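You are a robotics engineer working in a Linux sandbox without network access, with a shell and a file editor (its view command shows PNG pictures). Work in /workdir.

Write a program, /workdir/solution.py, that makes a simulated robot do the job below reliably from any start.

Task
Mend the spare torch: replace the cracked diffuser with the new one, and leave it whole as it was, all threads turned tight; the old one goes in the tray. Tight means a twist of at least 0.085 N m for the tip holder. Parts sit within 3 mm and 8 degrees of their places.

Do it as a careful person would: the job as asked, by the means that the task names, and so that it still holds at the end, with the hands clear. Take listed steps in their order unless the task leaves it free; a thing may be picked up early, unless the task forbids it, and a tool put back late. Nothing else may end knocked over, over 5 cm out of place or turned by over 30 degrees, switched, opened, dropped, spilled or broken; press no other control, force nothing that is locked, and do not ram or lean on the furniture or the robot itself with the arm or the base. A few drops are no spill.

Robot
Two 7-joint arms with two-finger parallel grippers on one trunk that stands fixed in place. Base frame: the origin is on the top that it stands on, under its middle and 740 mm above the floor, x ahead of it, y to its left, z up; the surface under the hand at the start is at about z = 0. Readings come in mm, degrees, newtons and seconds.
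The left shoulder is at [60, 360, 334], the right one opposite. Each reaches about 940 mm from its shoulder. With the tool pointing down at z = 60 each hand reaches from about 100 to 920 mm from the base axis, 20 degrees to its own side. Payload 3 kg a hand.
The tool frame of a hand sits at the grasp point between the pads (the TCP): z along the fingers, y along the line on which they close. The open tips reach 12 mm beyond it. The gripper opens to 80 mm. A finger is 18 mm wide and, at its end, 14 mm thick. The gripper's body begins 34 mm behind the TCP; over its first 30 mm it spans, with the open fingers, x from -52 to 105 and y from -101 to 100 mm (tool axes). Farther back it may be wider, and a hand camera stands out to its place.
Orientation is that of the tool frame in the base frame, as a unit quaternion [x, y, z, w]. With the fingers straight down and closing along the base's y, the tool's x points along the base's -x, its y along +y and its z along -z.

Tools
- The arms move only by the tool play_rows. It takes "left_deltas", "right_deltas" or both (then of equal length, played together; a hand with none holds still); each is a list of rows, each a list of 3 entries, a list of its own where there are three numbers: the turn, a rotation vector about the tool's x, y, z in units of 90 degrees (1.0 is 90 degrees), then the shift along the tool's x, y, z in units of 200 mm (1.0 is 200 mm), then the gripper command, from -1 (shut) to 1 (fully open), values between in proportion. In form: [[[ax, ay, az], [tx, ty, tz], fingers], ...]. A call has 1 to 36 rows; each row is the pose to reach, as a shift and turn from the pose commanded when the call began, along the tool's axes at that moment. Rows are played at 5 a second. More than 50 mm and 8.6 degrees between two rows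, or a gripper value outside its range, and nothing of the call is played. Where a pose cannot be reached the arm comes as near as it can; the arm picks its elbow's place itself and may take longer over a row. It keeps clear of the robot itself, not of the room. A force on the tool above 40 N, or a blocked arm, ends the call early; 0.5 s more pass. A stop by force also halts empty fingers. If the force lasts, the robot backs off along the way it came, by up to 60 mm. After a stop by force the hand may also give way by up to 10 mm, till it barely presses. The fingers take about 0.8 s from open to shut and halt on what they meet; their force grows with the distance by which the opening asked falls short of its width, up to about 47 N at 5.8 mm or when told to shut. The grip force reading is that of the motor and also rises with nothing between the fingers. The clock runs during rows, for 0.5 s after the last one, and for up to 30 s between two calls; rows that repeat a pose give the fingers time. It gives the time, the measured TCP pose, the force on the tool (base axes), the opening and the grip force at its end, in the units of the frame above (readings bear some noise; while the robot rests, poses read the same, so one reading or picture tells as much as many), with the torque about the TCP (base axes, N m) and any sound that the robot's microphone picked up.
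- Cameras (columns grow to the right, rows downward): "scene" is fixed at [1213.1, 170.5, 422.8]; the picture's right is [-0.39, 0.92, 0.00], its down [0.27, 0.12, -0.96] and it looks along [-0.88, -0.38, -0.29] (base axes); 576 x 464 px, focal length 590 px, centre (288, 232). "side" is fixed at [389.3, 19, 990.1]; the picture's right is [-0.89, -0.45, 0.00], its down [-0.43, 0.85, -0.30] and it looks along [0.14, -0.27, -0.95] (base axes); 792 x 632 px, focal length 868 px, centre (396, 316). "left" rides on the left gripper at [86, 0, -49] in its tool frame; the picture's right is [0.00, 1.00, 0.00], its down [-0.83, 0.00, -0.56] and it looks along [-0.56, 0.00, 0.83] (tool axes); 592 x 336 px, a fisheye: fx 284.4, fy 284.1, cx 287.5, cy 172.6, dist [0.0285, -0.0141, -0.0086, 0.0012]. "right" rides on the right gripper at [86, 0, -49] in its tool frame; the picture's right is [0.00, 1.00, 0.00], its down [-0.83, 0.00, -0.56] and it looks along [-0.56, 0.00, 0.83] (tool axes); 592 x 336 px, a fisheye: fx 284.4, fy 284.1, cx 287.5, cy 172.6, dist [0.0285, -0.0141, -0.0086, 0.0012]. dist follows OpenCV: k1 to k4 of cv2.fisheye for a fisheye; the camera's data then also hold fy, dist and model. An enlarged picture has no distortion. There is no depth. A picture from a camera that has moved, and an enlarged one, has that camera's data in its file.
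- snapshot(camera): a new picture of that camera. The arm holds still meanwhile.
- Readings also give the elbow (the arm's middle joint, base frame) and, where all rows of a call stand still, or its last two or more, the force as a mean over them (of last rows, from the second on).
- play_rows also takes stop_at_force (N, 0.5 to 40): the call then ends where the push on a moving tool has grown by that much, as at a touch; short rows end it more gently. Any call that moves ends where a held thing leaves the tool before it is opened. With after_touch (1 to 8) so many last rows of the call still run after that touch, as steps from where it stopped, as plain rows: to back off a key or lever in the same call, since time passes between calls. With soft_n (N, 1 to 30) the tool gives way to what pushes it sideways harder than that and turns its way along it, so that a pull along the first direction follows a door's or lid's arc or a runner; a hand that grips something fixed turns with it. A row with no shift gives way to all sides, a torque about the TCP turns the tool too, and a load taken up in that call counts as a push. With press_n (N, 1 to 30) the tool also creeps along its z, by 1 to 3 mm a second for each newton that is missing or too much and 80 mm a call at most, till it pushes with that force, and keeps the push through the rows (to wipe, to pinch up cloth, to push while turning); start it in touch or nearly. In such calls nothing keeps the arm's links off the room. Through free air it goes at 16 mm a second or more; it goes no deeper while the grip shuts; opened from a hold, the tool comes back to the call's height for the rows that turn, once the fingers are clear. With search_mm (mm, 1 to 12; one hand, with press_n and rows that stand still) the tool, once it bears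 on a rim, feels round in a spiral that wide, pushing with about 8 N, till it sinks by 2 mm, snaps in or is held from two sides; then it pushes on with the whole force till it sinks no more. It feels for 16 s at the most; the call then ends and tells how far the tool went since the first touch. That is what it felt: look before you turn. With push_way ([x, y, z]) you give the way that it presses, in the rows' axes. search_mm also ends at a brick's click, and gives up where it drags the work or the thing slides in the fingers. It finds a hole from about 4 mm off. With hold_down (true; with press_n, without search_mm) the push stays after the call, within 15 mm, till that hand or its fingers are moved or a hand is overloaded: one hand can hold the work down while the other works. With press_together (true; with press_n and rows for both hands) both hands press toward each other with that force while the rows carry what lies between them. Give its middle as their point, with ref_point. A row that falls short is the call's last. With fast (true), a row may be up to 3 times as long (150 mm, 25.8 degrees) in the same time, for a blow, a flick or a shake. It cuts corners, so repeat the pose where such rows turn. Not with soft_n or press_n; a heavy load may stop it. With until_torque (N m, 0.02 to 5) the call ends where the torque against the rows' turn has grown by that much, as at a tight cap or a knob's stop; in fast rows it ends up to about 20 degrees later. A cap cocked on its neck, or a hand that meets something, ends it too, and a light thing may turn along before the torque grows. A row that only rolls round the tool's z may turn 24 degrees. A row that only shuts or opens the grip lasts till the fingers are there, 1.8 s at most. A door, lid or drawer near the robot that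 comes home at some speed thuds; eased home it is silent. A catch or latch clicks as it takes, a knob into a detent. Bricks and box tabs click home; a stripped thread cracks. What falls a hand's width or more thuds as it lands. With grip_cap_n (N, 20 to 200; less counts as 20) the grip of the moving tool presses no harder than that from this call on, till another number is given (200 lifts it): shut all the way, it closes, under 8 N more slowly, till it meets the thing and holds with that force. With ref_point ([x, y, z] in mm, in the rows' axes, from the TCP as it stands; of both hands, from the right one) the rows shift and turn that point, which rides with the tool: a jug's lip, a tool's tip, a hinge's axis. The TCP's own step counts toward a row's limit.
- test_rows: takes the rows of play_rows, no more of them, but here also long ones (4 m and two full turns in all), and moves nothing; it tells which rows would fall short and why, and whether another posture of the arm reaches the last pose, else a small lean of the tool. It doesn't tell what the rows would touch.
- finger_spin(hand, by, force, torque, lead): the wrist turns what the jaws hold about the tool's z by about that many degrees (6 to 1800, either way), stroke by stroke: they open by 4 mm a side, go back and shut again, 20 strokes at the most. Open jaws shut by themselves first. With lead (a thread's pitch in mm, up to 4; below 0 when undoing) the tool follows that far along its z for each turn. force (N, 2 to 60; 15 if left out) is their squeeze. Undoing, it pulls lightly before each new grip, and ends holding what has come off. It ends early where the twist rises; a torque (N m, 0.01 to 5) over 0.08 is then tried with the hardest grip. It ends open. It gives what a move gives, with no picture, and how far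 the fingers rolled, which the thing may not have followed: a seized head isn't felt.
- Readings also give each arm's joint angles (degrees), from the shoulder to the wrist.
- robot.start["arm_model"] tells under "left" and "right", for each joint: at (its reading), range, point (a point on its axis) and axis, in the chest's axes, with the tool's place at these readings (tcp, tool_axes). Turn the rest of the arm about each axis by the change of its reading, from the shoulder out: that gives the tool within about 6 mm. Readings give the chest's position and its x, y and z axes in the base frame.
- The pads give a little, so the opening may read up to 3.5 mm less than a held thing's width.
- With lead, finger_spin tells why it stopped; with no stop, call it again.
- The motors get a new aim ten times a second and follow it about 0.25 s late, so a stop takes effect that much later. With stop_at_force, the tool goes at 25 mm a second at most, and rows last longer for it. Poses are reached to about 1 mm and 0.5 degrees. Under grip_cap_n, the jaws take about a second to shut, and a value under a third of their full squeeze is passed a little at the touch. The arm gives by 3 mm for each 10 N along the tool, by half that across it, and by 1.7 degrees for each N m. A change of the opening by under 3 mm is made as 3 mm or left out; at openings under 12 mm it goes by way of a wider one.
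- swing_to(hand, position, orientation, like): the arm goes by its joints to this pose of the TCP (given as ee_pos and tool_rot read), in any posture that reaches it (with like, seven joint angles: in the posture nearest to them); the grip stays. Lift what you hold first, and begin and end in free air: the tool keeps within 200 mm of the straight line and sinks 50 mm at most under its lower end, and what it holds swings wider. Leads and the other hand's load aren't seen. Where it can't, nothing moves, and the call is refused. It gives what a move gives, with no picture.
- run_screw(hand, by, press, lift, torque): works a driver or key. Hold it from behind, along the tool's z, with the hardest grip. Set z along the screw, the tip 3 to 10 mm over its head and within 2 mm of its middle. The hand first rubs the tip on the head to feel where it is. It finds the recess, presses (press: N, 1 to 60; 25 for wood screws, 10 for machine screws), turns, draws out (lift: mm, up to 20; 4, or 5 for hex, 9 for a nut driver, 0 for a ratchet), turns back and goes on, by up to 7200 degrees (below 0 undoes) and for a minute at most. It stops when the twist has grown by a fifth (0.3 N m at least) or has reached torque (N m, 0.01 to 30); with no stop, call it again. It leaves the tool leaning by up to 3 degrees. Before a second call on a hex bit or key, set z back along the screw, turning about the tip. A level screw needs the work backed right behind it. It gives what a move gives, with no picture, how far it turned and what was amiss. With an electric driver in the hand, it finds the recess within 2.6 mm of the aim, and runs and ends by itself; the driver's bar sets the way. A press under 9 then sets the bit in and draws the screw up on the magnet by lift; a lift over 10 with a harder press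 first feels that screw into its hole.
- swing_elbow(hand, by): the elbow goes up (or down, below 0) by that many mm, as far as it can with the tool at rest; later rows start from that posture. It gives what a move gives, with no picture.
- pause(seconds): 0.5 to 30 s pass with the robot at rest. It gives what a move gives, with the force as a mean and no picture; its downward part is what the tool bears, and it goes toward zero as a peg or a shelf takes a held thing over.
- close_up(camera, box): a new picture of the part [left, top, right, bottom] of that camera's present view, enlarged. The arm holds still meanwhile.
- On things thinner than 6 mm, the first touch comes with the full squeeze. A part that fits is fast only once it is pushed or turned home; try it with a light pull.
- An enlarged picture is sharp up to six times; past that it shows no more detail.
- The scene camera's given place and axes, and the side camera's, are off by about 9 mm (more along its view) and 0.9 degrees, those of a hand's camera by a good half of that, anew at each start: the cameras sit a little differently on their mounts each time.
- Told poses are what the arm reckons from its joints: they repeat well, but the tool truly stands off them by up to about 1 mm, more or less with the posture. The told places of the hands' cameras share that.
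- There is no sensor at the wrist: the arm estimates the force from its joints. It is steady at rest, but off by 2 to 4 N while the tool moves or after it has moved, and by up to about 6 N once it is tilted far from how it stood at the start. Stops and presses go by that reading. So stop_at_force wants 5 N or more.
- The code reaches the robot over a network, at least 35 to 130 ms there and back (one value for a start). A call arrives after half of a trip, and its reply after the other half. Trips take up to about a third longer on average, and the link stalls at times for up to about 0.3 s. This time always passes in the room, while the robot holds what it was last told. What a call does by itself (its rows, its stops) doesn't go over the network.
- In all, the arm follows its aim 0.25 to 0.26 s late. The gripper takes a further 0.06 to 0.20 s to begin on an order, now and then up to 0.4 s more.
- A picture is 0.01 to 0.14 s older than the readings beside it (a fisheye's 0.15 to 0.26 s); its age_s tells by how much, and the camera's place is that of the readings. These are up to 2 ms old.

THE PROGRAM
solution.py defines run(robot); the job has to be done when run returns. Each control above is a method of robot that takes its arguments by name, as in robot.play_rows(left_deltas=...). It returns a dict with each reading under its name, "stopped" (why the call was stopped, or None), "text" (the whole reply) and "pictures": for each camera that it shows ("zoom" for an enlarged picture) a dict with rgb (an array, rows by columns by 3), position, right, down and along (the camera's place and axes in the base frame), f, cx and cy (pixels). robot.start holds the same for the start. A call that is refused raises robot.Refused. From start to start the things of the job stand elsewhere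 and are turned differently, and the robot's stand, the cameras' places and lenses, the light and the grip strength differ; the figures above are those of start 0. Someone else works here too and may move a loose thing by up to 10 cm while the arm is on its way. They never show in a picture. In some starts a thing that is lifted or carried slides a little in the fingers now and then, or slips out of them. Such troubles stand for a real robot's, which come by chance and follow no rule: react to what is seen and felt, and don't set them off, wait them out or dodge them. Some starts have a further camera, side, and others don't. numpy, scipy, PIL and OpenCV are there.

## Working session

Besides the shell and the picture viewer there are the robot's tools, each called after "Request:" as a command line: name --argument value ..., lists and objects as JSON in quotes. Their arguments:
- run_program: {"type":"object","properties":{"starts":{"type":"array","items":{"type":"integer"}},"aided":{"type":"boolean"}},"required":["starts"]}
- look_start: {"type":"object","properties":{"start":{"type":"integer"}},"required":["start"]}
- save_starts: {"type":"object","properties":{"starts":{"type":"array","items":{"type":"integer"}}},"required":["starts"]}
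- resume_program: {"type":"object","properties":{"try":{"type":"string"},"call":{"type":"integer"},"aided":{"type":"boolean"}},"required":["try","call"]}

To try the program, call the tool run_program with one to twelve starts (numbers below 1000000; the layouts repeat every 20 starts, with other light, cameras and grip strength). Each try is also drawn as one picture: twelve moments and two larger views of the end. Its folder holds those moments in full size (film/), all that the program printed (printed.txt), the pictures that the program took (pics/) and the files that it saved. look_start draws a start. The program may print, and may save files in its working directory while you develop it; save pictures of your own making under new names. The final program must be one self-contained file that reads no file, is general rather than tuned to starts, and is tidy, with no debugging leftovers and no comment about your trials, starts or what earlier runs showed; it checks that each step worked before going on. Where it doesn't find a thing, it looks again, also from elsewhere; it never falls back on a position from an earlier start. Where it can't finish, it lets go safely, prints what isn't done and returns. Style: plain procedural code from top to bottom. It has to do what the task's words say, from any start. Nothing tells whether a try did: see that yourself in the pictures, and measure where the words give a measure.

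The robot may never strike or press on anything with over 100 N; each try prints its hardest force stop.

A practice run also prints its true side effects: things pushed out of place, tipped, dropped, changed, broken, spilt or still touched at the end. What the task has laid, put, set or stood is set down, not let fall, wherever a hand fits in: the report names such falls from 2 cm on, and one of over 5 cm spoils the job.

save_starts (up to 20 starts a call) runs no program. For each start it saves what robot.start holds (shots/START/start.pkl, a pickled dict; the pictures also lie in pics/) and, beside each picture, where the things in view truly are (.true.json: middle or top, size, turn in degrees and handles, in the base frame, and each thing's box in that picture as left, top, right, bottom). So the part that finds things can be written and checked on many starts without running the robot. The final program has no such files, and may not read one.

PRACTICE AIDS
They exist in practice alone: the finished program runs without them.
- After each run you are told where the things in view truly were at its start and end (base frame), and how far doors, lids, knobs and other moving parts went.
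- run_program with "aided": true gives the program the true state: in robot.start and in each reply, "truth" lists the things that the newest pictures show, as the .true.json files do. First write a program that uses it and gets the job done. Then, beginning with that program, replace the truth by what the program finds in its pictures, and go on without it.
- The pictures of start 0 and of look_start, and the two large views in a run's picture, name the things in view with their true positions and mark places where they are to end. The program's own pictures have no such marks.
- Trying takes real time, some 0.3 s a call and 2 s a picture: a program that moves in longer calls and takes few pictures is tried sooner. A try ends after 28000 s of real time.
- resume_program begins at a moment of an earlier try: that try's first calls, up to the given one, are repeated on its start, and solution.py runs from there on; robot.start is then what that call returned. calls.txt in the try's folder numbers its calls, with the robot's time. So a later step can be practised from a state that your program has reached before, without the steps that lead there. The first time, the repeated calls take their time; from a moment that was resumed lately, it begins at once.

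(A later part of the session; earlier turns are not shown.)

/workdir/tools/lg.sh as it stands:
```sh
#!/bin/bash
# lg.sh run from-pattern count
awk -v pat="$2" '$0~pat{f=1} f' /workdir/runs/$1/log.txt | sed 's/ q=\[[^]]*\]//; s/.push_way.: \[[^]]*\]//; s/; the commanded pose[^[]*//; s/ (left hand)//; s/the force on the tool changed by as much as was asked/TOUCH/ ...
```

View /tmp/a.png

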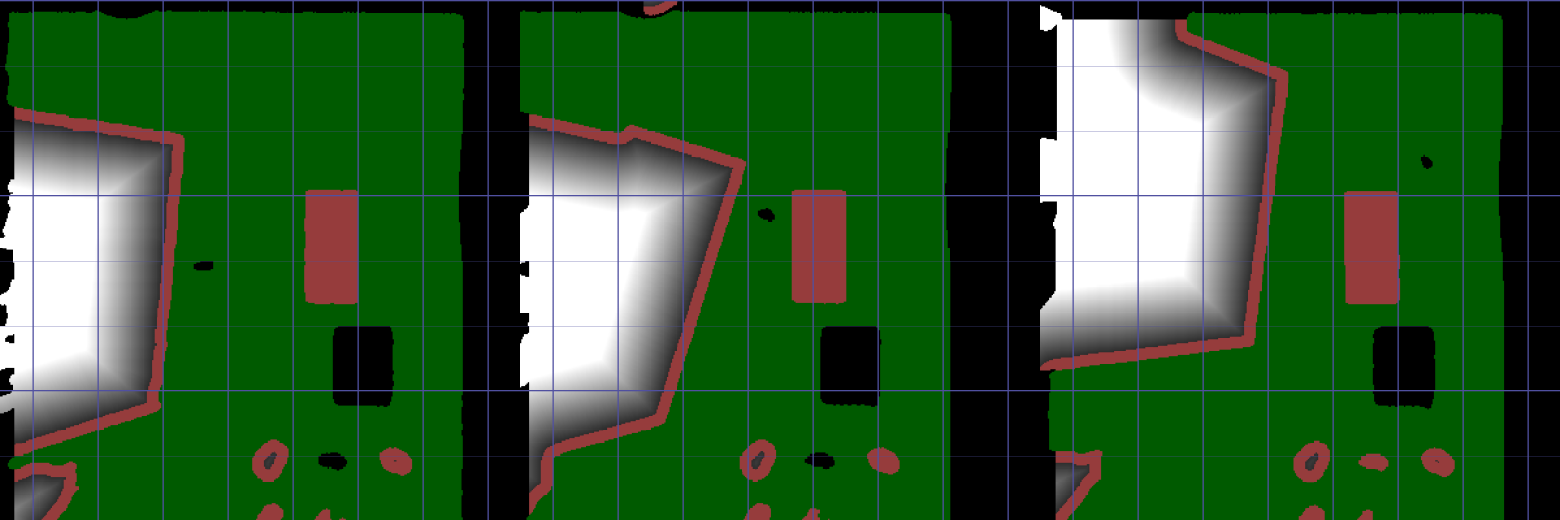

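```bash
cd /workdir && tools/lg.sh 016_start2 "PRACTICE DROP of holder" 135 175 | grep -v "test every"
```

```text
  PRACTICE DROP of holder call 2 row 1/5
  #165 t=405.8 p=[432.6, -32.7, 144.8] yaw=-90.5 z=[0.24 0.4 ] F=[0.6, 0.1, 0.5] o=0.0 g=32.5   ['heard: thud']
> recover [] t=405.8 call=165
  #167 t=408.8 p=[432.6, -32.7, 144.8] yaw=-90.5 z=[0.24 0.4 ] F=[0.7, 0.0, 0.6] o=32.0 g=0.2   
  #168 t=410.6 p=[432.6, -31.9, 181.2] yaw=-90.5 z=[0.24 0.4 ] F=[0.6, -0.3, -0.8] o=32.0 g=0.1   
> locate ['holder'] t=410.6 call=168
  #169 t=411.9 p=[433.0, -32.8, 180.8] yaw=-90.0 z=[ 0.08 -0.24] F=[0.7, -0.1, -0.3] o=35.0 g=0.0   
  #170 t=412.9 p=[432.3, -32.7, 165.3] yaw=-90.0 z=[-0.24  0.08] F=[1.3, 0.0, -0.2] o=35.0 g=0.1   
   fit043 holder (18, 18, 0, 0, 0, 30) -> [439.86 -40.88   0.  ] ax [0. 0.] spin 50.4 match 0.56 (1.2s)
   fit044 holder (0, 15, 15, 180, 0, 0) -> [431.78 -34.9    7.96] ax [ 19.42 -53.9 ] spin 28.7 match 0.43 (2.8s)
< locate holder [439.86 -40.88   0.  ] [0. 0. 1.]
> pick_up ['holder'] t=412.9 call=172
  #173 t=420.2 p=[440.1, -41.5, 165.7] yaw=-69.4 z=[0.22 0.12] F=[0.3, 0.6, 0.6] o=35.0 g=0.0   
  #174 t=422.0 p=[439.7, -41.0, 67.6] yaw=-69.9 z=[-0.32 -0.06] F=[2.2, 0.4, 0.4] o=35.0 g=0.0   
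   fit045 holder (6, 6, 0, 0, 0, 0) -> [438.32 -44.49   0.  ] ax [0. 0.] spin 47.2 match 0.43 (0.5s)
> recover [] t=422.0 call=176
  #178 t=426.5 p=[439.6, -41.0, 67.7] yaw=-69.9 z=[-0.32 -0.06] F=[2.2, 0.4, 0.4] o=51.0 g=0.1   
  #179 t=428.3 p=[439.4, -40.4, 103.7] yaw=-69.9 z=[-0.32 -0.06] F=[2.0, 0.3, -0.3] o=51.0 g=0.0   
> locate ['holder'] t=428.3 call=179
  #180 t=430.2 p=[438.9, -40.0, 164.9] yaw=-69.9 z=[ 0.44 -0.17] F=[3.0, 0.6, 0.0] o=33.9 g=0.0   
  #181 t=431.8 p=[440.7, -41.9, 164.9] yaw=-90.0 z=[-0.16  0.  ] F=[1.0, 0.1, -0.1] o=33.9 g=0.1   
   fit046 holder (18, 18, 0, 0, 0, 30) -> [440.   -40.65   0.  ] ax [0. 0.] spin 12.3 match 0.54 (1.2s)
   fit047 holder (0, 15, 15, 180, 0, 0) -> [438.04 -36.03   8.1 ] ax [  8.51 -56.62] spin 42.5 match 0.59 (2.6s)
  #184 t=440.7 p=[440.0, -55.2, 164.7] yaw=-0.0 z=[ 0.11 -0.11] F=[1.3, 0.9, 1.0] o=33.9 g=0.0   
   fit048 holder (4.5, 3, 14.0, 0, 16, 30) -> [438.39 -31.15   5.56] ax [  7.31 -54.7 ] spin 42.9 match 0.68 (4.0s)
   fit049 holder (4.5, 3, 14.0, 0, 16, 30) -> [444.03 -65.62   2.65] ax [-9.46 52.57] spin 20.8 match 0.39 (4.2s)
< locate holder [438.39 -31.15   5.56] [ 0.13 -0.95  0.27]
> pick_up ['holder'] t=440.7 call=186
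  #187 t=454.9 p=[439.8, -39.8, 165.0] yaw=97.7 z=[-1.54  9.69] F=[2.1, 1.3, 1.2] o=33.9 g=0.2   
  #188 t=456.7 p=[439.8, -39.1, 69.5] yaw=97.6 z=[-1.16 10.12] F=[1.0, -0.5, 0.9] o=33.9 g=0.1   
   fit050 holder (0, 0, 0, 0, 0, 0) -> [438.13 -30.92   6.52] ax [  7.43 -54.83] spin 43.7 match 0.91 (0.2s)
  #191 t=461.8 p=[439.2, -39.2, 19.0] yaw=97.5 z=[-1.61  9.76] F=[0.4, 0.0, 0.5] o=33.9 g=0.0 saf7 stopped in row 15: TOUCH
  #192 t=462.7 p=[439.4, -38.9, 24.9] yaw=97.5 z=[-1.53  9.85] F=[0.6, 0.3, -0.1] o=33.9 g=0.2   
  #193 t=464.7 p=[440.2, -38.9, 17.9] yaw=97.6 z=[-1.23 10.03] F=[-0.3, 0.9, 1.8] o=33.9 g=0.3 saf8 stopped in row 7: TOUCH
  #194 t=465.9 p=[440.2, -38.9, 17.9] yaw=97.6 z=[-1.16 10.12] F=[-0.1, 0.5, 1.2] o=14.9 g=45.6 {'grip_cap_n': 200}  
  #195 t=467.7 p=[440.3, -39.0, 45.9] yaw=97.5 z=[-1.61  9.76] F=[1.2, -0.4, -0.6] o=14.9 g=45.4   
> look_in_hand [] t=467.7 call=195
   fit051 holder (0, 1.5, 22.0, 0, 0, 30) -> [439.23 -35.36  35.99] ax [  7.17 -54.64] spin 40.6 match 0.88 (0.7s)
< in hand [-1.97  0.54 10.41] lean 64.1 moved 4.8
> insert [] t=467.7 call=197
  #199 t=472.1 p=[439.7, -39.2, 149.0] yaw=97.5 z=[-1.14  9.95] F=[0.0, 1.4, -1.0] o=14.9 g=44.8   
  #200 t=477.9 p=[433.1, -87.9, 147.8] yaw=15.3 z=[-49.78 -13.7 ] F=[0.7, -0.2, -0.9] o=14.9 g=44.7   
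  #201 t=478.9 p=[433.5, -88.5, 138.8] yaw=14.7 z=[-50.02 -13.01] F=[0.3, -0.4, 0.1] o=14.9 g=45.2   
> look_in_hand [] t=478.9 call=201
   fit052 holder (0, 1.5, 22.0, 0, 0, 30) -> [425.09 -90.17 131.91] ax [ 0.29 -0.14] spin 22.2 match 0.92 (0.7s)
< in hand [-2.55  0.46 10.61] lean 64.1 moved 0.6
  #204 t=482.2 p=[432.9, -89.0, 116.1] yaw=14.8 z=[-49.71 -13.11] F=[0.9, -0.3, 0.4] o=14.9 g=44.8   
  #205 t=483.8 p=[432.5, -88.0, 112.0] yaw=15.2 z=[-49.68 -13.44] F=[1.3, -0.8, 0.1] o=14.7 g=45.2 saf7 stopped in row 5: TOUCH
  #206 t=488.6 p=[432.6, -88.0, 111.9] yaw=14.7 z=[-49.76 -13.33] F=[1.6, -1.4, 0.9] o=14.7 g=45.5 {'press_n': 8, 'search_mm': 4, } stopped in row 3: it sank and bears again, 
  #207 t=489.8 p=[432.6, -88.0, 111.9] yaw=14.6 z=[-49.84 -13.13] F=[1.2, -0.8, 0.8] o=14.7 g=45.4 saf7 stopped in row 3: TOUCH
  #208 t=493.9 p=[432.6, -88.0, 111.8] yaw=14.5 z=[-49.86 -13.08] F=[1.6, -1.3, 0.9] o=14.7 g=45.0 {'press_n': 8, 'search_mm': 4, } stopped in row 3: it sank and bears again, 
  #209 t=495.1 p=[432.7, -88.1, 111.8] yaw=14.6 z=[-49.93 -13.02] F=[0.9, -0.9, 0.6] o=14.7 g=45.4 saf7 stopped in row 3: TOUCH
  #210 t=512.3 p=[433.1, -88.3, 111.2] yaw=13.2 z=[-50.6  -11.62] F=[-0.2, 6.7, 9.0] o=14.7 g=44.9 {'press_n': 8, 'search_mm': 4, }  ['the left tool went since the first touch
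  #211 t=513.6 p=[433.1, -88.2, 111.1] yaw=13.9 z=[-50.36 -12.3 ] F=[-0.4, 3.8, 1.8] o=14.7 g=45.0 saf7 stopped in row 4: TOUCH
  #212 t=530.6 p=[432.9, -87.1, 110.9] yaw=17.7 z=[-49.65 -15.47] F=[5.9, -10.7, 2.2] o=14.7 g=45.0 {'press_n': 8, 'search_mm': 4, }  ['the left tool went since the first touc
> look_in_hand [] t=530.6 call=212
   fit053 holder (0, 1.5, 22.0, 0, 0, 30) -> [424.73 -89.06 104.28] ax [ 1.11 -0.98] spin 55.0 match 0.98 (0.7s)
< in hand [-2.48  0.49 10.4 ] lean 64.3 moved 0.2
> recover [] t=530.6 call=214
  #216 t=536.3 p=[430.5, -84.4, 138.6] yaw=17.4 z=[-49.26 -15.22] F=[1.7, -0.7, -2.3] o=14.7 g=45.4   
> look_in_hand [] t=536.3 call=216
   fit054 holder (0, 1.5, 22.0, 0, 0, 30) -> [422.29 -86.44 132.23] ax [-0.28 -1.1 ] spin 54.8 match 0.99 (0.6s)
< in hand [-2.46  0.58 10.34] lean 64.4 moved 0.1
> insert [] t=536.3 call=218
  #220 t=539.6 p=[432.6, -87.9, 138.2] yaw=15.0 z=[-50.01 -13.37] F=[1.0, -0.2, -0.6] o=14.7 g=44.9   
> look_in_hand [] t=539.6 call=220
   fit055 holder (0, 1.5, 22.0, 0, 0, 30) -> [424.45 -89.35 131.69] ax [ 0.31 -0.65] spin 52.5 match 0.97 (0.8s)
< in hand [-2.32  0.59 10.26] lean 64.4 moved 0.2
  #223 t=543.1 p=[433.3, -89.1, 117.6] yaw=15.0 z=[-49.9  -13.43] F=[1.9, -1.1, 0.7] o=14.7 g=44.5   
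  #224 t=545.0 p=[433.7, -88.8, 113.4] yaw=15.0 z=[-49.99 -13.27] F=[1.3, -0.1, 1.0] o=14.7 g=45.4 saf7 stopped in row 6: TOUCH
  #225 t=549.0 p=[433.5, -87.9, 111.1] yaw=14.8 z=[-50.11 -13.15] F=[1.0, 0.1, 0.6] o=14.7 g=45.1 {'press_n': 8, 'search_mm': 4, } stopped in row 3: it sank and bears again, o
  #226 t=550.3 p=[433.5, -87.9, 111.1] yaw=14.8 z=[-50.11 -13.15] F=[1.4, -0.4, 0.7] o=14.7 g=45.4 saf7 stopped in row 3: TOUCH
  #227 t=554.1 p=[433.5, -88.0, 111.1] yaw=14.4 z=[-50.25 -12.93] F=[2.4, -1.2, 0.8] o=14.7 g=45.3 {'press_n': 8, 'search_mm': 4, } stopped in row 3: it sank and bears again, 
  #228 t=555.5 p=[433.5, -88.0, 111.1] yaw=14.6 z=[-50.13 -13.13] F=[1.9, -0.9, 0.7] o=14.7 g=44.9 saf7 stopped in row 4: TOUCH
  #229 t=561.6 p=[433.5, -88.0, 111.0] yaw=14.3 z=[-50.2  -12.83] F=[1.4, -1.7, 0.9] o=14.7 g=45.3 {'press_n': 8, 'search_mm': 4, } stopped in row 3: it sank and bears again, 
  #230 t=562.9 p=[433.5, -88.0, 111.0] yaw=14.4 z=[-50.07 -12.87] F=[1.0, -1.3, 0.7] o=14.7 g=45.0 saf7 stopped in row 4: TOUCH
  #231 t=567.2 p=[433.5, -87.9, 111.1] yaw=14.5 z=[-49.97 -13.05] F=[1.5, -1.9, 0.3] o=14.7 g=44.9 {'press_n': 8, 'search_mm': 4, } stopped in row 3: it sank and bears again, 
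> look_in_hand [] t=567.2 call=231
   fit056 holder (0, 1.5, 22.0, 0, 0, 30) -> [425.48 -89.39 104.3 ] ax [-0.14 -0.72] spin 52.0 match 0.98 (0.7s)
< in hand [-2.58  0.6  10.28] lean 64.5 moved 0.3
> recover [] t=567.2 call=233
  #235 t=572.7 p=[432.8, -88.0, 141.3] yaw=14.7 z=[-49.89 -13.2 ] F=[0.6, 0.2, -1.3] o=14.7 g=45.3   
> look_in_hand [] t=572.7 call=235
   fit057 holder (0, 1.5, 22.0, 0, 0, 30) -> [424.84 -89.46 134.27] ax [-0.17 -0.66] spin 52.0 match 0.98 (0.7s)
< in hand [-2.63  0.62 10.24] lean 64.5 moved 0.1
> set_down [] t=572.7 call=237
  #238 t=576.2 p=[432.7, -88.1, 150.7] yaw=14.7 z=[-50.02 -13.05] F=[1.1, -0.3, -1.4] o=14.7 g=45.2   
  #239 t=582.2 p=[439.9, -0.4, 151.4] yaw=-75.8 z=[  3.32 -12.96] F=[1.2, 0.6, 1.5] o=14.7 g=44.7   
  #240 t=584.0 p=[439.0, 12.6, 150.8] yaw=-90.4 z=[ -0.31 -24.58] F=[2.3, -0.4, -0.3] o=14.7 g=45.2   
  #241 t=586.0 p=[440.2, 13.6, 44.4] yaw=-90.0 z=[  0.08 -24.9 ] F=[1.7, 0.3, 0.9] o=14.7 g=44.3   
> look_in_hand [] t=586.0 call=241
   fit058 holder (0, 1.5, 22.0, 0, 0, 30) -> [440.14   6.93  35.99] ax [-0.12 57.29] spin 0.1 match 0.93 (0.8s)
< in hand [-2.29  0.03 10.57] lean 64.2 moved 0.8
  #244 t=592.1 p=[440.0, 12.8, 16.4] yaw=-90.0 z=[ -0.16 -24.51] F=[2.7, 1.1, 2.5] o=14.7 g=44.9 saf7 stopped in row 17: TOUCH
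> release [] t=592.1 call=244
  #245 t=592.9 p=[439.9, 12.5, 17.5] yaw=-90.0 z=[ -0.16 -24.51] F=[2.4, 0.9, 1.1] o=14.7 g=44.9   
  #246 t=594.1 p=[439.7, 12.4, 17.6] yaw=-90.0 z=[  0.08 -24.29] F=[2.2, 0.7, 1.3] o=30.7 g=0.1   
  #247 t=596.3 p=[439.3, 12.6, 72.8] yaw=-89.9 z=[  0.02 -24.95] F=[1.2, 0.0, -0.5] o=30.7 g=0.0   
> locate ['holder'] t=596.3 call=247
  #248 t=598.4 p=[439.9, 12.9, 165.3] yaw=-90.0 z=[  0.08 -24.29] F=[2.6, 1.3, -1.7] o=33.8 g=0.0   
  #249 t=600.0 p=[440.0, 26.1, 165.1] yaw=-89.8 z=[-0.16 -0.  ] F=[1.7, -0.1, 0.2] o=33.8 g=0.1   
   fit059 holder (18, 18, 0, 0, 0, 30) -> [439.56  12.55   0.  ] ax [0. 0.] spin 9.4 match 0.57 (1.3s)
   fit060 holder (0, 15, 15, 180, 0, 0) -> [440.07   5.26   9.03] ax [-0.16 57.24] spin 56.6 match 0.64 (2.9s)
  #252 t=609.3 p=[439.8, 24.7, 164.5] yaw=0.1 z=[0.23 0.  ] F=[1.8, 0.7, 0.2] o=33.8 g=0.0   
   fit061 holder (4.5, 3, 14.0, 0, 16, 30) -> [439.5    3.4    7.35] ax [ 0.74 56.68] spin 45.1 match 0.77 (3.8s)
   fit062 holder (4.5, 3, 14.0, 0, 16, 30) -> [443.88  37.14  -0.62] ax [ -0.27 -56.5 ] spin 31.8 match 0.40 (3.3s)
< locate holder [439.5    3.4    7.35] [ 0.01  0.99 -0.15]
> pick_up ['holder'] t=609.3 call=254
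  #256 t=622.9 p=[439.1, 12.6, 164.5] yaw=89.2 z=[ -0.75 -36.65] F=[4.1, 0.0, 0.9] o=33.8 g=0.1   
  #257 t=624.9 p=[440.1, 11.5, 60.5] yaw=89.1 z=[ -0.58 -36.98] F=[2.3, 1.0, 2.1] o=33.8 g=0.0   
   fit063 holder (0, 0, 0, 0, 0, 0) -> [439.15   3.63   8.01] ax [ 0.73 56.68] spin 45.1 match 0.78 (0.2s)
  #260 t=629.6 p=[440.0, 12.1, 16.5] yaw=88.9 z=[ -0.79 -36.98] F=[1.5, 0.9, 2.2] o=33.8 g=0.1 saf7  
  #261 t=630.8 p=[440.0, 12.1, 16.6] yaw=89.1 z=[ -0.58 -36.87] F=[1.7, 0.9, 2.4] o=15.0 g=45.6 {'grip_cap_n': 200}  
  #262 t=632.6 p=[440.2, 12.6, 44.2] yaw=89.1 z=[ -0.58 -36.98] F=[2.2, 0.5, 0.6] o=15.0 g=44.3   
> look_in_hand [] t=632.6 call=262
   fit064 holder (0, 1.5, 22.0, 0, 0, 30) -> [439.97   4.58  35.69] ax [ 0.26 56.61] spin 45.1 match 0.76 (0.8s)
   fit065 holder (4.5, 0, 22.0, 0, 32, 16) -> [439.92   4.01  37.39] ax [ 0.38 56.74] spin 13.3 match 0.88 (1.6s)
< in hand [ 2.25  0.03 10.67] lean -57.9 moved 2.5
> insert [] t=632.6 call=264
  #266 t=638.7 p=[439.5, 12.7, 150.3] yaw=89.1 z=[ -0.26 -36.77] F=[2.7, 0.7, -1.1] o=15.0 g=45.4   
  #267 t=644.7 p=[430.3, -45.1, 149.7] yaw=-18.9 z=[17.63 -6.26] F=[1.9, 0.8, 1.2] o=15.0 g=45.1   
  #268 t=648.9 p=[424.9, -82.6, 150.0] yaw=-90.2 z=[ -0.15 -48.55] F=[3.4, 0.3, 1.1] o=15.0 g=45.3   
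  #269 t=649.9 p=[424.0, -81.8, 138.9] yaw=-90.1 z=[ -0.11 -48.45] F=[3.2, -0.3, 1.8] o=15.0 g=44.7   
> look_in_hand [] t=649.9 call=269
   fit066 holder (0, 1.5, 22.0, 0, 0, 30) -> [423.84 -89.66 131.25] ax [ 0.5  -0.06] spin 59.4 match 0.87 (0.8s)
< in hand [ 2.3  -0.04 10.73] lean -57.9 moved 0.1
  #272 t=653.4 p=[424.8, -82.2, 117.3] yaw=-90.1 z=[ -0.11 -48.45] F=[3.6, -0.5, 1.1] o=15.0 g=45.2   
  #273 t=655.6 p=[424.9, -81.3, 110.3] yaw=-89.9 z=[  0.11 -48.57] F=[1.4, 1.0, 2.4] o=15.0 g=44.7 saf7 stopped in row 8: TOUCH
  #274 t=660.3 p=[424.4, -80.7, 110.4] yaw=-89.3 z=[  0.76 -48.91] F=[2.7, -0.6, 2.1] o=15.0 g=45.2 {'press_n': 8, 'search_mm': 4, } stopped in row 3: it sank and bears again,
> look_in_hand [] t=660.3 call=274
   fit067 holder (0, 1.5, 22.0, 0, 0, 30) -> [424.53 -88.43 102.77] ax [0.09 0.64] spin 0.5 match 0.82 (0.8s)
```

```bash
cd /workdir && tools/lg.sh 016_start2 "#274 " 22 175 | grep -v "test every"; for s in 8 12; do echo == $s; tools/lg.sh 016_start$s "PRACTICE DROP of new" 75 150 | grep -v "test every" | grep -v '^  #' ; done
```

```text
  #274 t=660.3 p=[424.4, -80.7, 110.4] yaw=-89.3 z=[  0.76 -48.91] F=[2.7, -0.6, 2.1] o=15.0 g=45.2 {'press_n': 8, 'search_mm': 4, } stopped in row 3: it sank and bears again,
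> look_in_hand [] t=660.3 call=274
   fit067 holder (0, 1.5, 22.0, 0, 0, 30) -> [424.53 -88.43 102.77] ax [0.09 0.64] spin 0.5 match 0.82 (0.8s)
< in hand [ 2.49  0.01 10.57] lean -58.0 moved 0.3
> release [] t=660.3 call=276
  #277 t=663.1 p=[424.2, -80.9, 111.3] yaw=-89.4 z=[  0.65 -48.85] F=[2.3, 0.2, 0.3] o=15.0 g=44.7   
  #278 t=664.3 p=[424.1, -80.8, 111.3] yaw=-89.4 z=[  0.65 -48.85] F=[2.2, 0.0, 0.7] o=31.0 g=0.1   
  #279 t=666.7 p=[424.1, -80.8, 168.3] yaw=-89.3 z=[  0.63 -48.64] F=[3.3, 0.4, 0.3] o=31.0 g=0.1   
> locate ['holder'] t=666.7 call=279
  #280 t=669.8 p=[424.7, -90.1, 168.1] yaw=-90.2 z=[-0.08  0.24] F=[2.6, -0.3, -0.1] o=34.1 g=0.1   
  #281 t=670.8 p=[424.7, -90.0, 159.9] yaw=-90.2 z=[-0.08  0.08] F=[2.5, 0.3, 0.7] o=34.1 g=0.0   
   fit068 holder (0, 0, 7.5, 0, 0, 30) -> [424.53 -89.65 101.38] ax [0. 0.] spin 0.9 match 0.99 (0.5s)
< locate holder [424.53 -89.65 101.38] [0. 0. 1.]
  #284 t=674.0 p=[424.5, -90.4, 169.2] yaw=-90.2 z=[-0.08  0.08] F=[2.4, -0.6, -0.3] o=34.1 g=0.2   
  #285 t=675.8 p=[425.1, -89.1, 169.4] yaw=-118.9 z=[ 0.17 -0.3 ] F=[0.9, 0.4, 0.5] o=34.1 g=0.0   
  #286 t=679.4 p=[424.6, -89.9, 115.6] yaw=-118.8 z=[-0.16  0.04] F=[0.9, 1.4, 1.6] o=34.1 g=0.0 saf7  
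  #287 t=680.8 p=[424.9, -90.0, 115.7] yaw=-118.9 z=[-0.06  0.1 ] F=[2.6, 0.6, 1.9] o=13.3 g=45.1 {'grip_cap_n': 200}  
> screw_down [] t=680.8 call=287
  #288 finger_spin t=742.4 p=[424.8, -89.7, 113.2] yaw=80.5 z=[ 0.46 -0.36] F=[1.7, 1.2, 0.3] o=22.6 g=0.0 {'by': 1800, 'force': 30, 'lead': 1.25, 'torque': 0.15}  ['fingers r
  #289 finger_spin t=786.6 p=[424.7, -90.0, 112.2] yaw=-76.2 z=[0.21 0.27] F=[1.2, 0.5, 1.3] o=22.6 g=0.0 {'by': 1800, 'force': 30, 'lead': 1.25, 'torque': 0.15} the twist at 
  #290 t=787.8 p=[424.7, -90.0, 112.1] yaw=-76.2 z=[0.28 0.36] F=[1.3, 0.5, 1.2] o=31.5 g=0.0   
  #291 t=789.8 p=[424.3, -90.0, 157.4] yaw=-76.2 z=[-0.25  0.05] F=[1.2, 0.0, -0.6] o=31.5 g=0.0   
== 8
  PRACTICE DROP of new call 1 row 2/7
> recover [] t=322.3 call=123
> locate ['new'] t=327.1 call=126
   fit031 new (18, 18, 0, 0, 0, 0) -> [436.92  35.47   0.  ] ax [0. 0.] spin 0.0 match 0.87 (0.9s)
< locate new [436.92  35.47   0.  ] [0. 0. 1.]
> pick_up ['new'] t=329.9 call=130
   fit032 new (6, 6, 0, 0, 0, 0) -> [436.22  32.46   0.  ] ax [0. 0.] spin 0.0 match 0.01 (0.6s)
> recover [] t=335.5 call=134
> locate ['new'] t=341.9 call=137
   fit033 new (18, 18, 0, 0, 0, 0) -> [420.87  18.43   0.  ] ax [0. 0.] spin 0.0 match 0.01 (0.8s)
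   fit034 new (0, 15, 15, 180, 0, 0) -> [436.18  16.87   9.01] ax [-57.06  -5.26] spin 6.4 match 0.01 (2.9s)
   wide035
   fit036 new (18, 18, 0, 0, 0, 0) -> [490.75  29.34   0.  ] ax [0. 0.] spin 0.0 match 0.88 (1.0s)
< locate new [490.75  29.34   0.  ] [0. 0. 1.]
> pick_up ['new'] t=358.5 call=149
   fit037 new (6, 6, 0, 0, 0, 0) -> [490.88  28.83   0.  ] ax [0. 0.] spin 0.0 match 0.84 (0.7s)
> look_in_hand [] t=372.0 call=156
   fit038 new (0, 1.5, 13.200000000000001, 0, 0, 0) -> [490.65  28.39  28.04] ax [0.61 0.28] spin 30.3 match 0.69 (0.4s)
   fit039 new (4.5, 0, 13.200000000000001, 0, 32, 0) -> [490.64  28.36  27.89] ax [ 0.63 -0.42] spin 30.3 match 0.72 (1.0s)
< in hand [-1.29 -0.12 20.47] lean 0.2 moved 0.4
> insert [] t=372.0 call=158
> look_in_hand [] t=378.5 call=160
   fit040 new (0, 1.5, 13.200000000000001, 0, 0, 0) -> [424.75 -40.25 131.14] ax [0.24 0.32] spin 29.8 match 0.67 (0.5s)
   fit041 new (4.5, 0, 13.200000000000001, 0, 32, 0) -> [424.75 -40.24 131.03] ax [ 0.31 -0.36] spin 29.8 match 0.69 (1.0s)
< in hand [-1.62 -0.06 20.66] lean 0.2 moved 0.4
> look_in_hand [] t=389.9 call=165
   fit042 new (0, 1.5, 13.200000000000001, 0, 0, 0) -> [425.54 -40.24  72.1 ] ax [-0.09  0.31] spin 30.0 match 0.60 (0.4s)
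   fit043 new (4.5, 0, 13.200000000000001, 0, 32, 0) -> [425.53 -40.2   71.95] ax [-0.01 -0.66] spin 30.0 match 0.64 (1.0s)
< in hand [-1.42 -0.1  20.6 ] lean 0.2 moved 0.2
> release [] t=389.9 call=167
> locate ['new'] t=395.9 call=170
   fit044 new (0, 0, 7.5, 0, 0, 0) -> [425.45 -39.46  71.7 ] ax [0. 0.] spin 0.0 match 0.73 (0.4s)
   fit045 new (3, 3, 13.5, 8, 8, 0) -> [425.46 -39.14  72.36] ax [-0.1   0.58] spin 0.0 match 0.74 (1.4s)
< locate new [425.45 -39.46  71.7 ] [0. 0. 1.]
> put_on ['holder'] t=398.4 call=174
> locate ['holder'] t=398.4 call=174
   fit046 holder (18, 18, 0, 0, 0, 30) -> [ 470.41 -155.38    0.  ] ax [0. 0.] spin 31.0 match 0.92 (1.1s)
< locate holder [ 470.41 -155.38    0.  ] [0. 0. 1.]
> pick_up ['holder'] t=404.4 call=178
   fit047 holder (6, 6, 0, 0, 0, 0) -> [ 470.28 -155.67    0.  ] ax [0. 0.] spin 31.0 match 0.93 (0.7s)
== 12
  PRACTICE DROP of new call 0 row 4/6
> recover [] t=365.8 call=136
> locate ['new'] t=370.6 call=139
   fit032 new (18, 18, 0, 0, 0, 0) -> [ 464.96 -207.8     0.  ] ax [0. 0.] spin 0.0 match 0.87 (0.9s)
< locate new [ 464.96 -207.8     0.  ] [0. 0. 1.]
> pick_up ['new'] t=374.0 call=143
   fit033 new (6, 6, 0, 0, 0, 0) -> [ 464.62 -208.57    0.  ] ax [0. 0.] spin 0.0 match 0.00 (0.5s)
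> recover [] t=379.9 call=147
> locate ['new'] t=386.5 call=150
   fit034 new (18, 18, 0, 0, 0, 0) -> [ 464.57 -207.48    0.  ] ax [0. 0.] spin 0.0 match 0.00 (0.9s)
   fit035 new (0, 15, 15, 180, 0, 0) -> [ 477.04 -208.27    8.99] ax [-57.3   -0.06] spin 60.0 match 0.00 (3.0s)
   wide036
   fit037 new (18, 18, 0, 0, 0, 0) -> [ 426.28 -166.31    0.  ] ax [0. 0.] spin 0.0 match 0.85 (0.7s)
< locate new [ 426.28 -166.31    0.  ] [0. 0. 1.]
> pick_up ['new'] t=405.2 call=162
   fit038 new (6, 6, 0, 0, 0, 0) -> [ 426.38 -166.92    0.  ] ax [0. 0.] spin 0.0 match 0.83 (0.7s)
> look_in_hand [] t=422.9 call=169
   fit039 new (0, 1.5, 13.200000000000001, 0, 0, 0) -> [ 426.43 -165.82   27.34] ax [-0.08  0.38] spin 59.9 match 0.66 (0.5s)
   fit040 new (4.5, 0, 13.200000000000001, 0, 32, 0) -> [ 426.47 -165.8    27.16] ax [0.41 1.44] spin 59.8 match 0.71 (1.0s)
< in hand [ 0.03 -0.08 21.26] lean -0.1 moved 0.7
> insert [] t=422.9 call=171
> look_in_hand [] t=433.5 call=173
   fit041 new (0, 1.5, 13.200000000000001, 0, 0, 0) -> [424.74 -90.69 130.76] ax [-0.13  0.16] spin 30.0 match 0.62 (0.4s)
   fit042 new (4.5, 0, 13.200000000000001, 0, 32, 0) -> [424.72 -90.74 130.6 ] ax [-0.12 -0.53] spin 30.0 match 0.66 (1.0s)
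< in hand [-0.22 -0.01 21.44] lean -0.1 moved 0.3
> look_in_hand [] t=445.1 call=178
   fit043 new (0, 1.5, 13.200000000000001, 0, 0, 0) -> [424.91 -90.19  71.9 ] ax [-0.29  0.14] spin 29.9 match 0.60 (0.4s)
   fit044 new (4.5, 0, 13.200000000000001, 0, 32, 0) -> [424.87 -90.15  71.75] ax [-0.13 -0.76] spin 30.0 match 0.62 (1.0s)
< in hand [-0.12 -0.02 21.4 ] lean -0.1 moved 0.1
> release [] t=445.1 call=180
> locate ['new'] t=451.4 call=183
   fit045 new (0, 0, 7.5, 0, 0, 0) -> [424.78 -89.56  71.75] ax [0. 0.] spin 0.0 match 0.73 (0.3s)
   fit046 new (3, 3, 13.5, 8, 8, 0) -> [424.75 -89.27  72.42] ax [0.1 0.8] spin 60.0 match 0.77 (1.4s)
< locate new [424.78 -89.56  71.75] [0. 0. 1.]
> put_on ['holder'] t=453.8 call=187
> locate ['holder'] t=453.8 call=187
   fit047 holder (18, 18, 0, 0, 0, 30) -> [444.24  23.61  -0.  ] ax [0. 0.] spin 29.0 match 0.91 (1.2s)
< locate holder [444.24  23.61  -0.  ] [0. 0. 1.]
> pick_up ['holder'] t=459.6 call=191
   fit048 holder (6, 6, 0, 0, 0, 0) -> [444.42  23.45  -0.  ] ax [0. 0.] spin 29.3 match 0.92 (0.5s)
```

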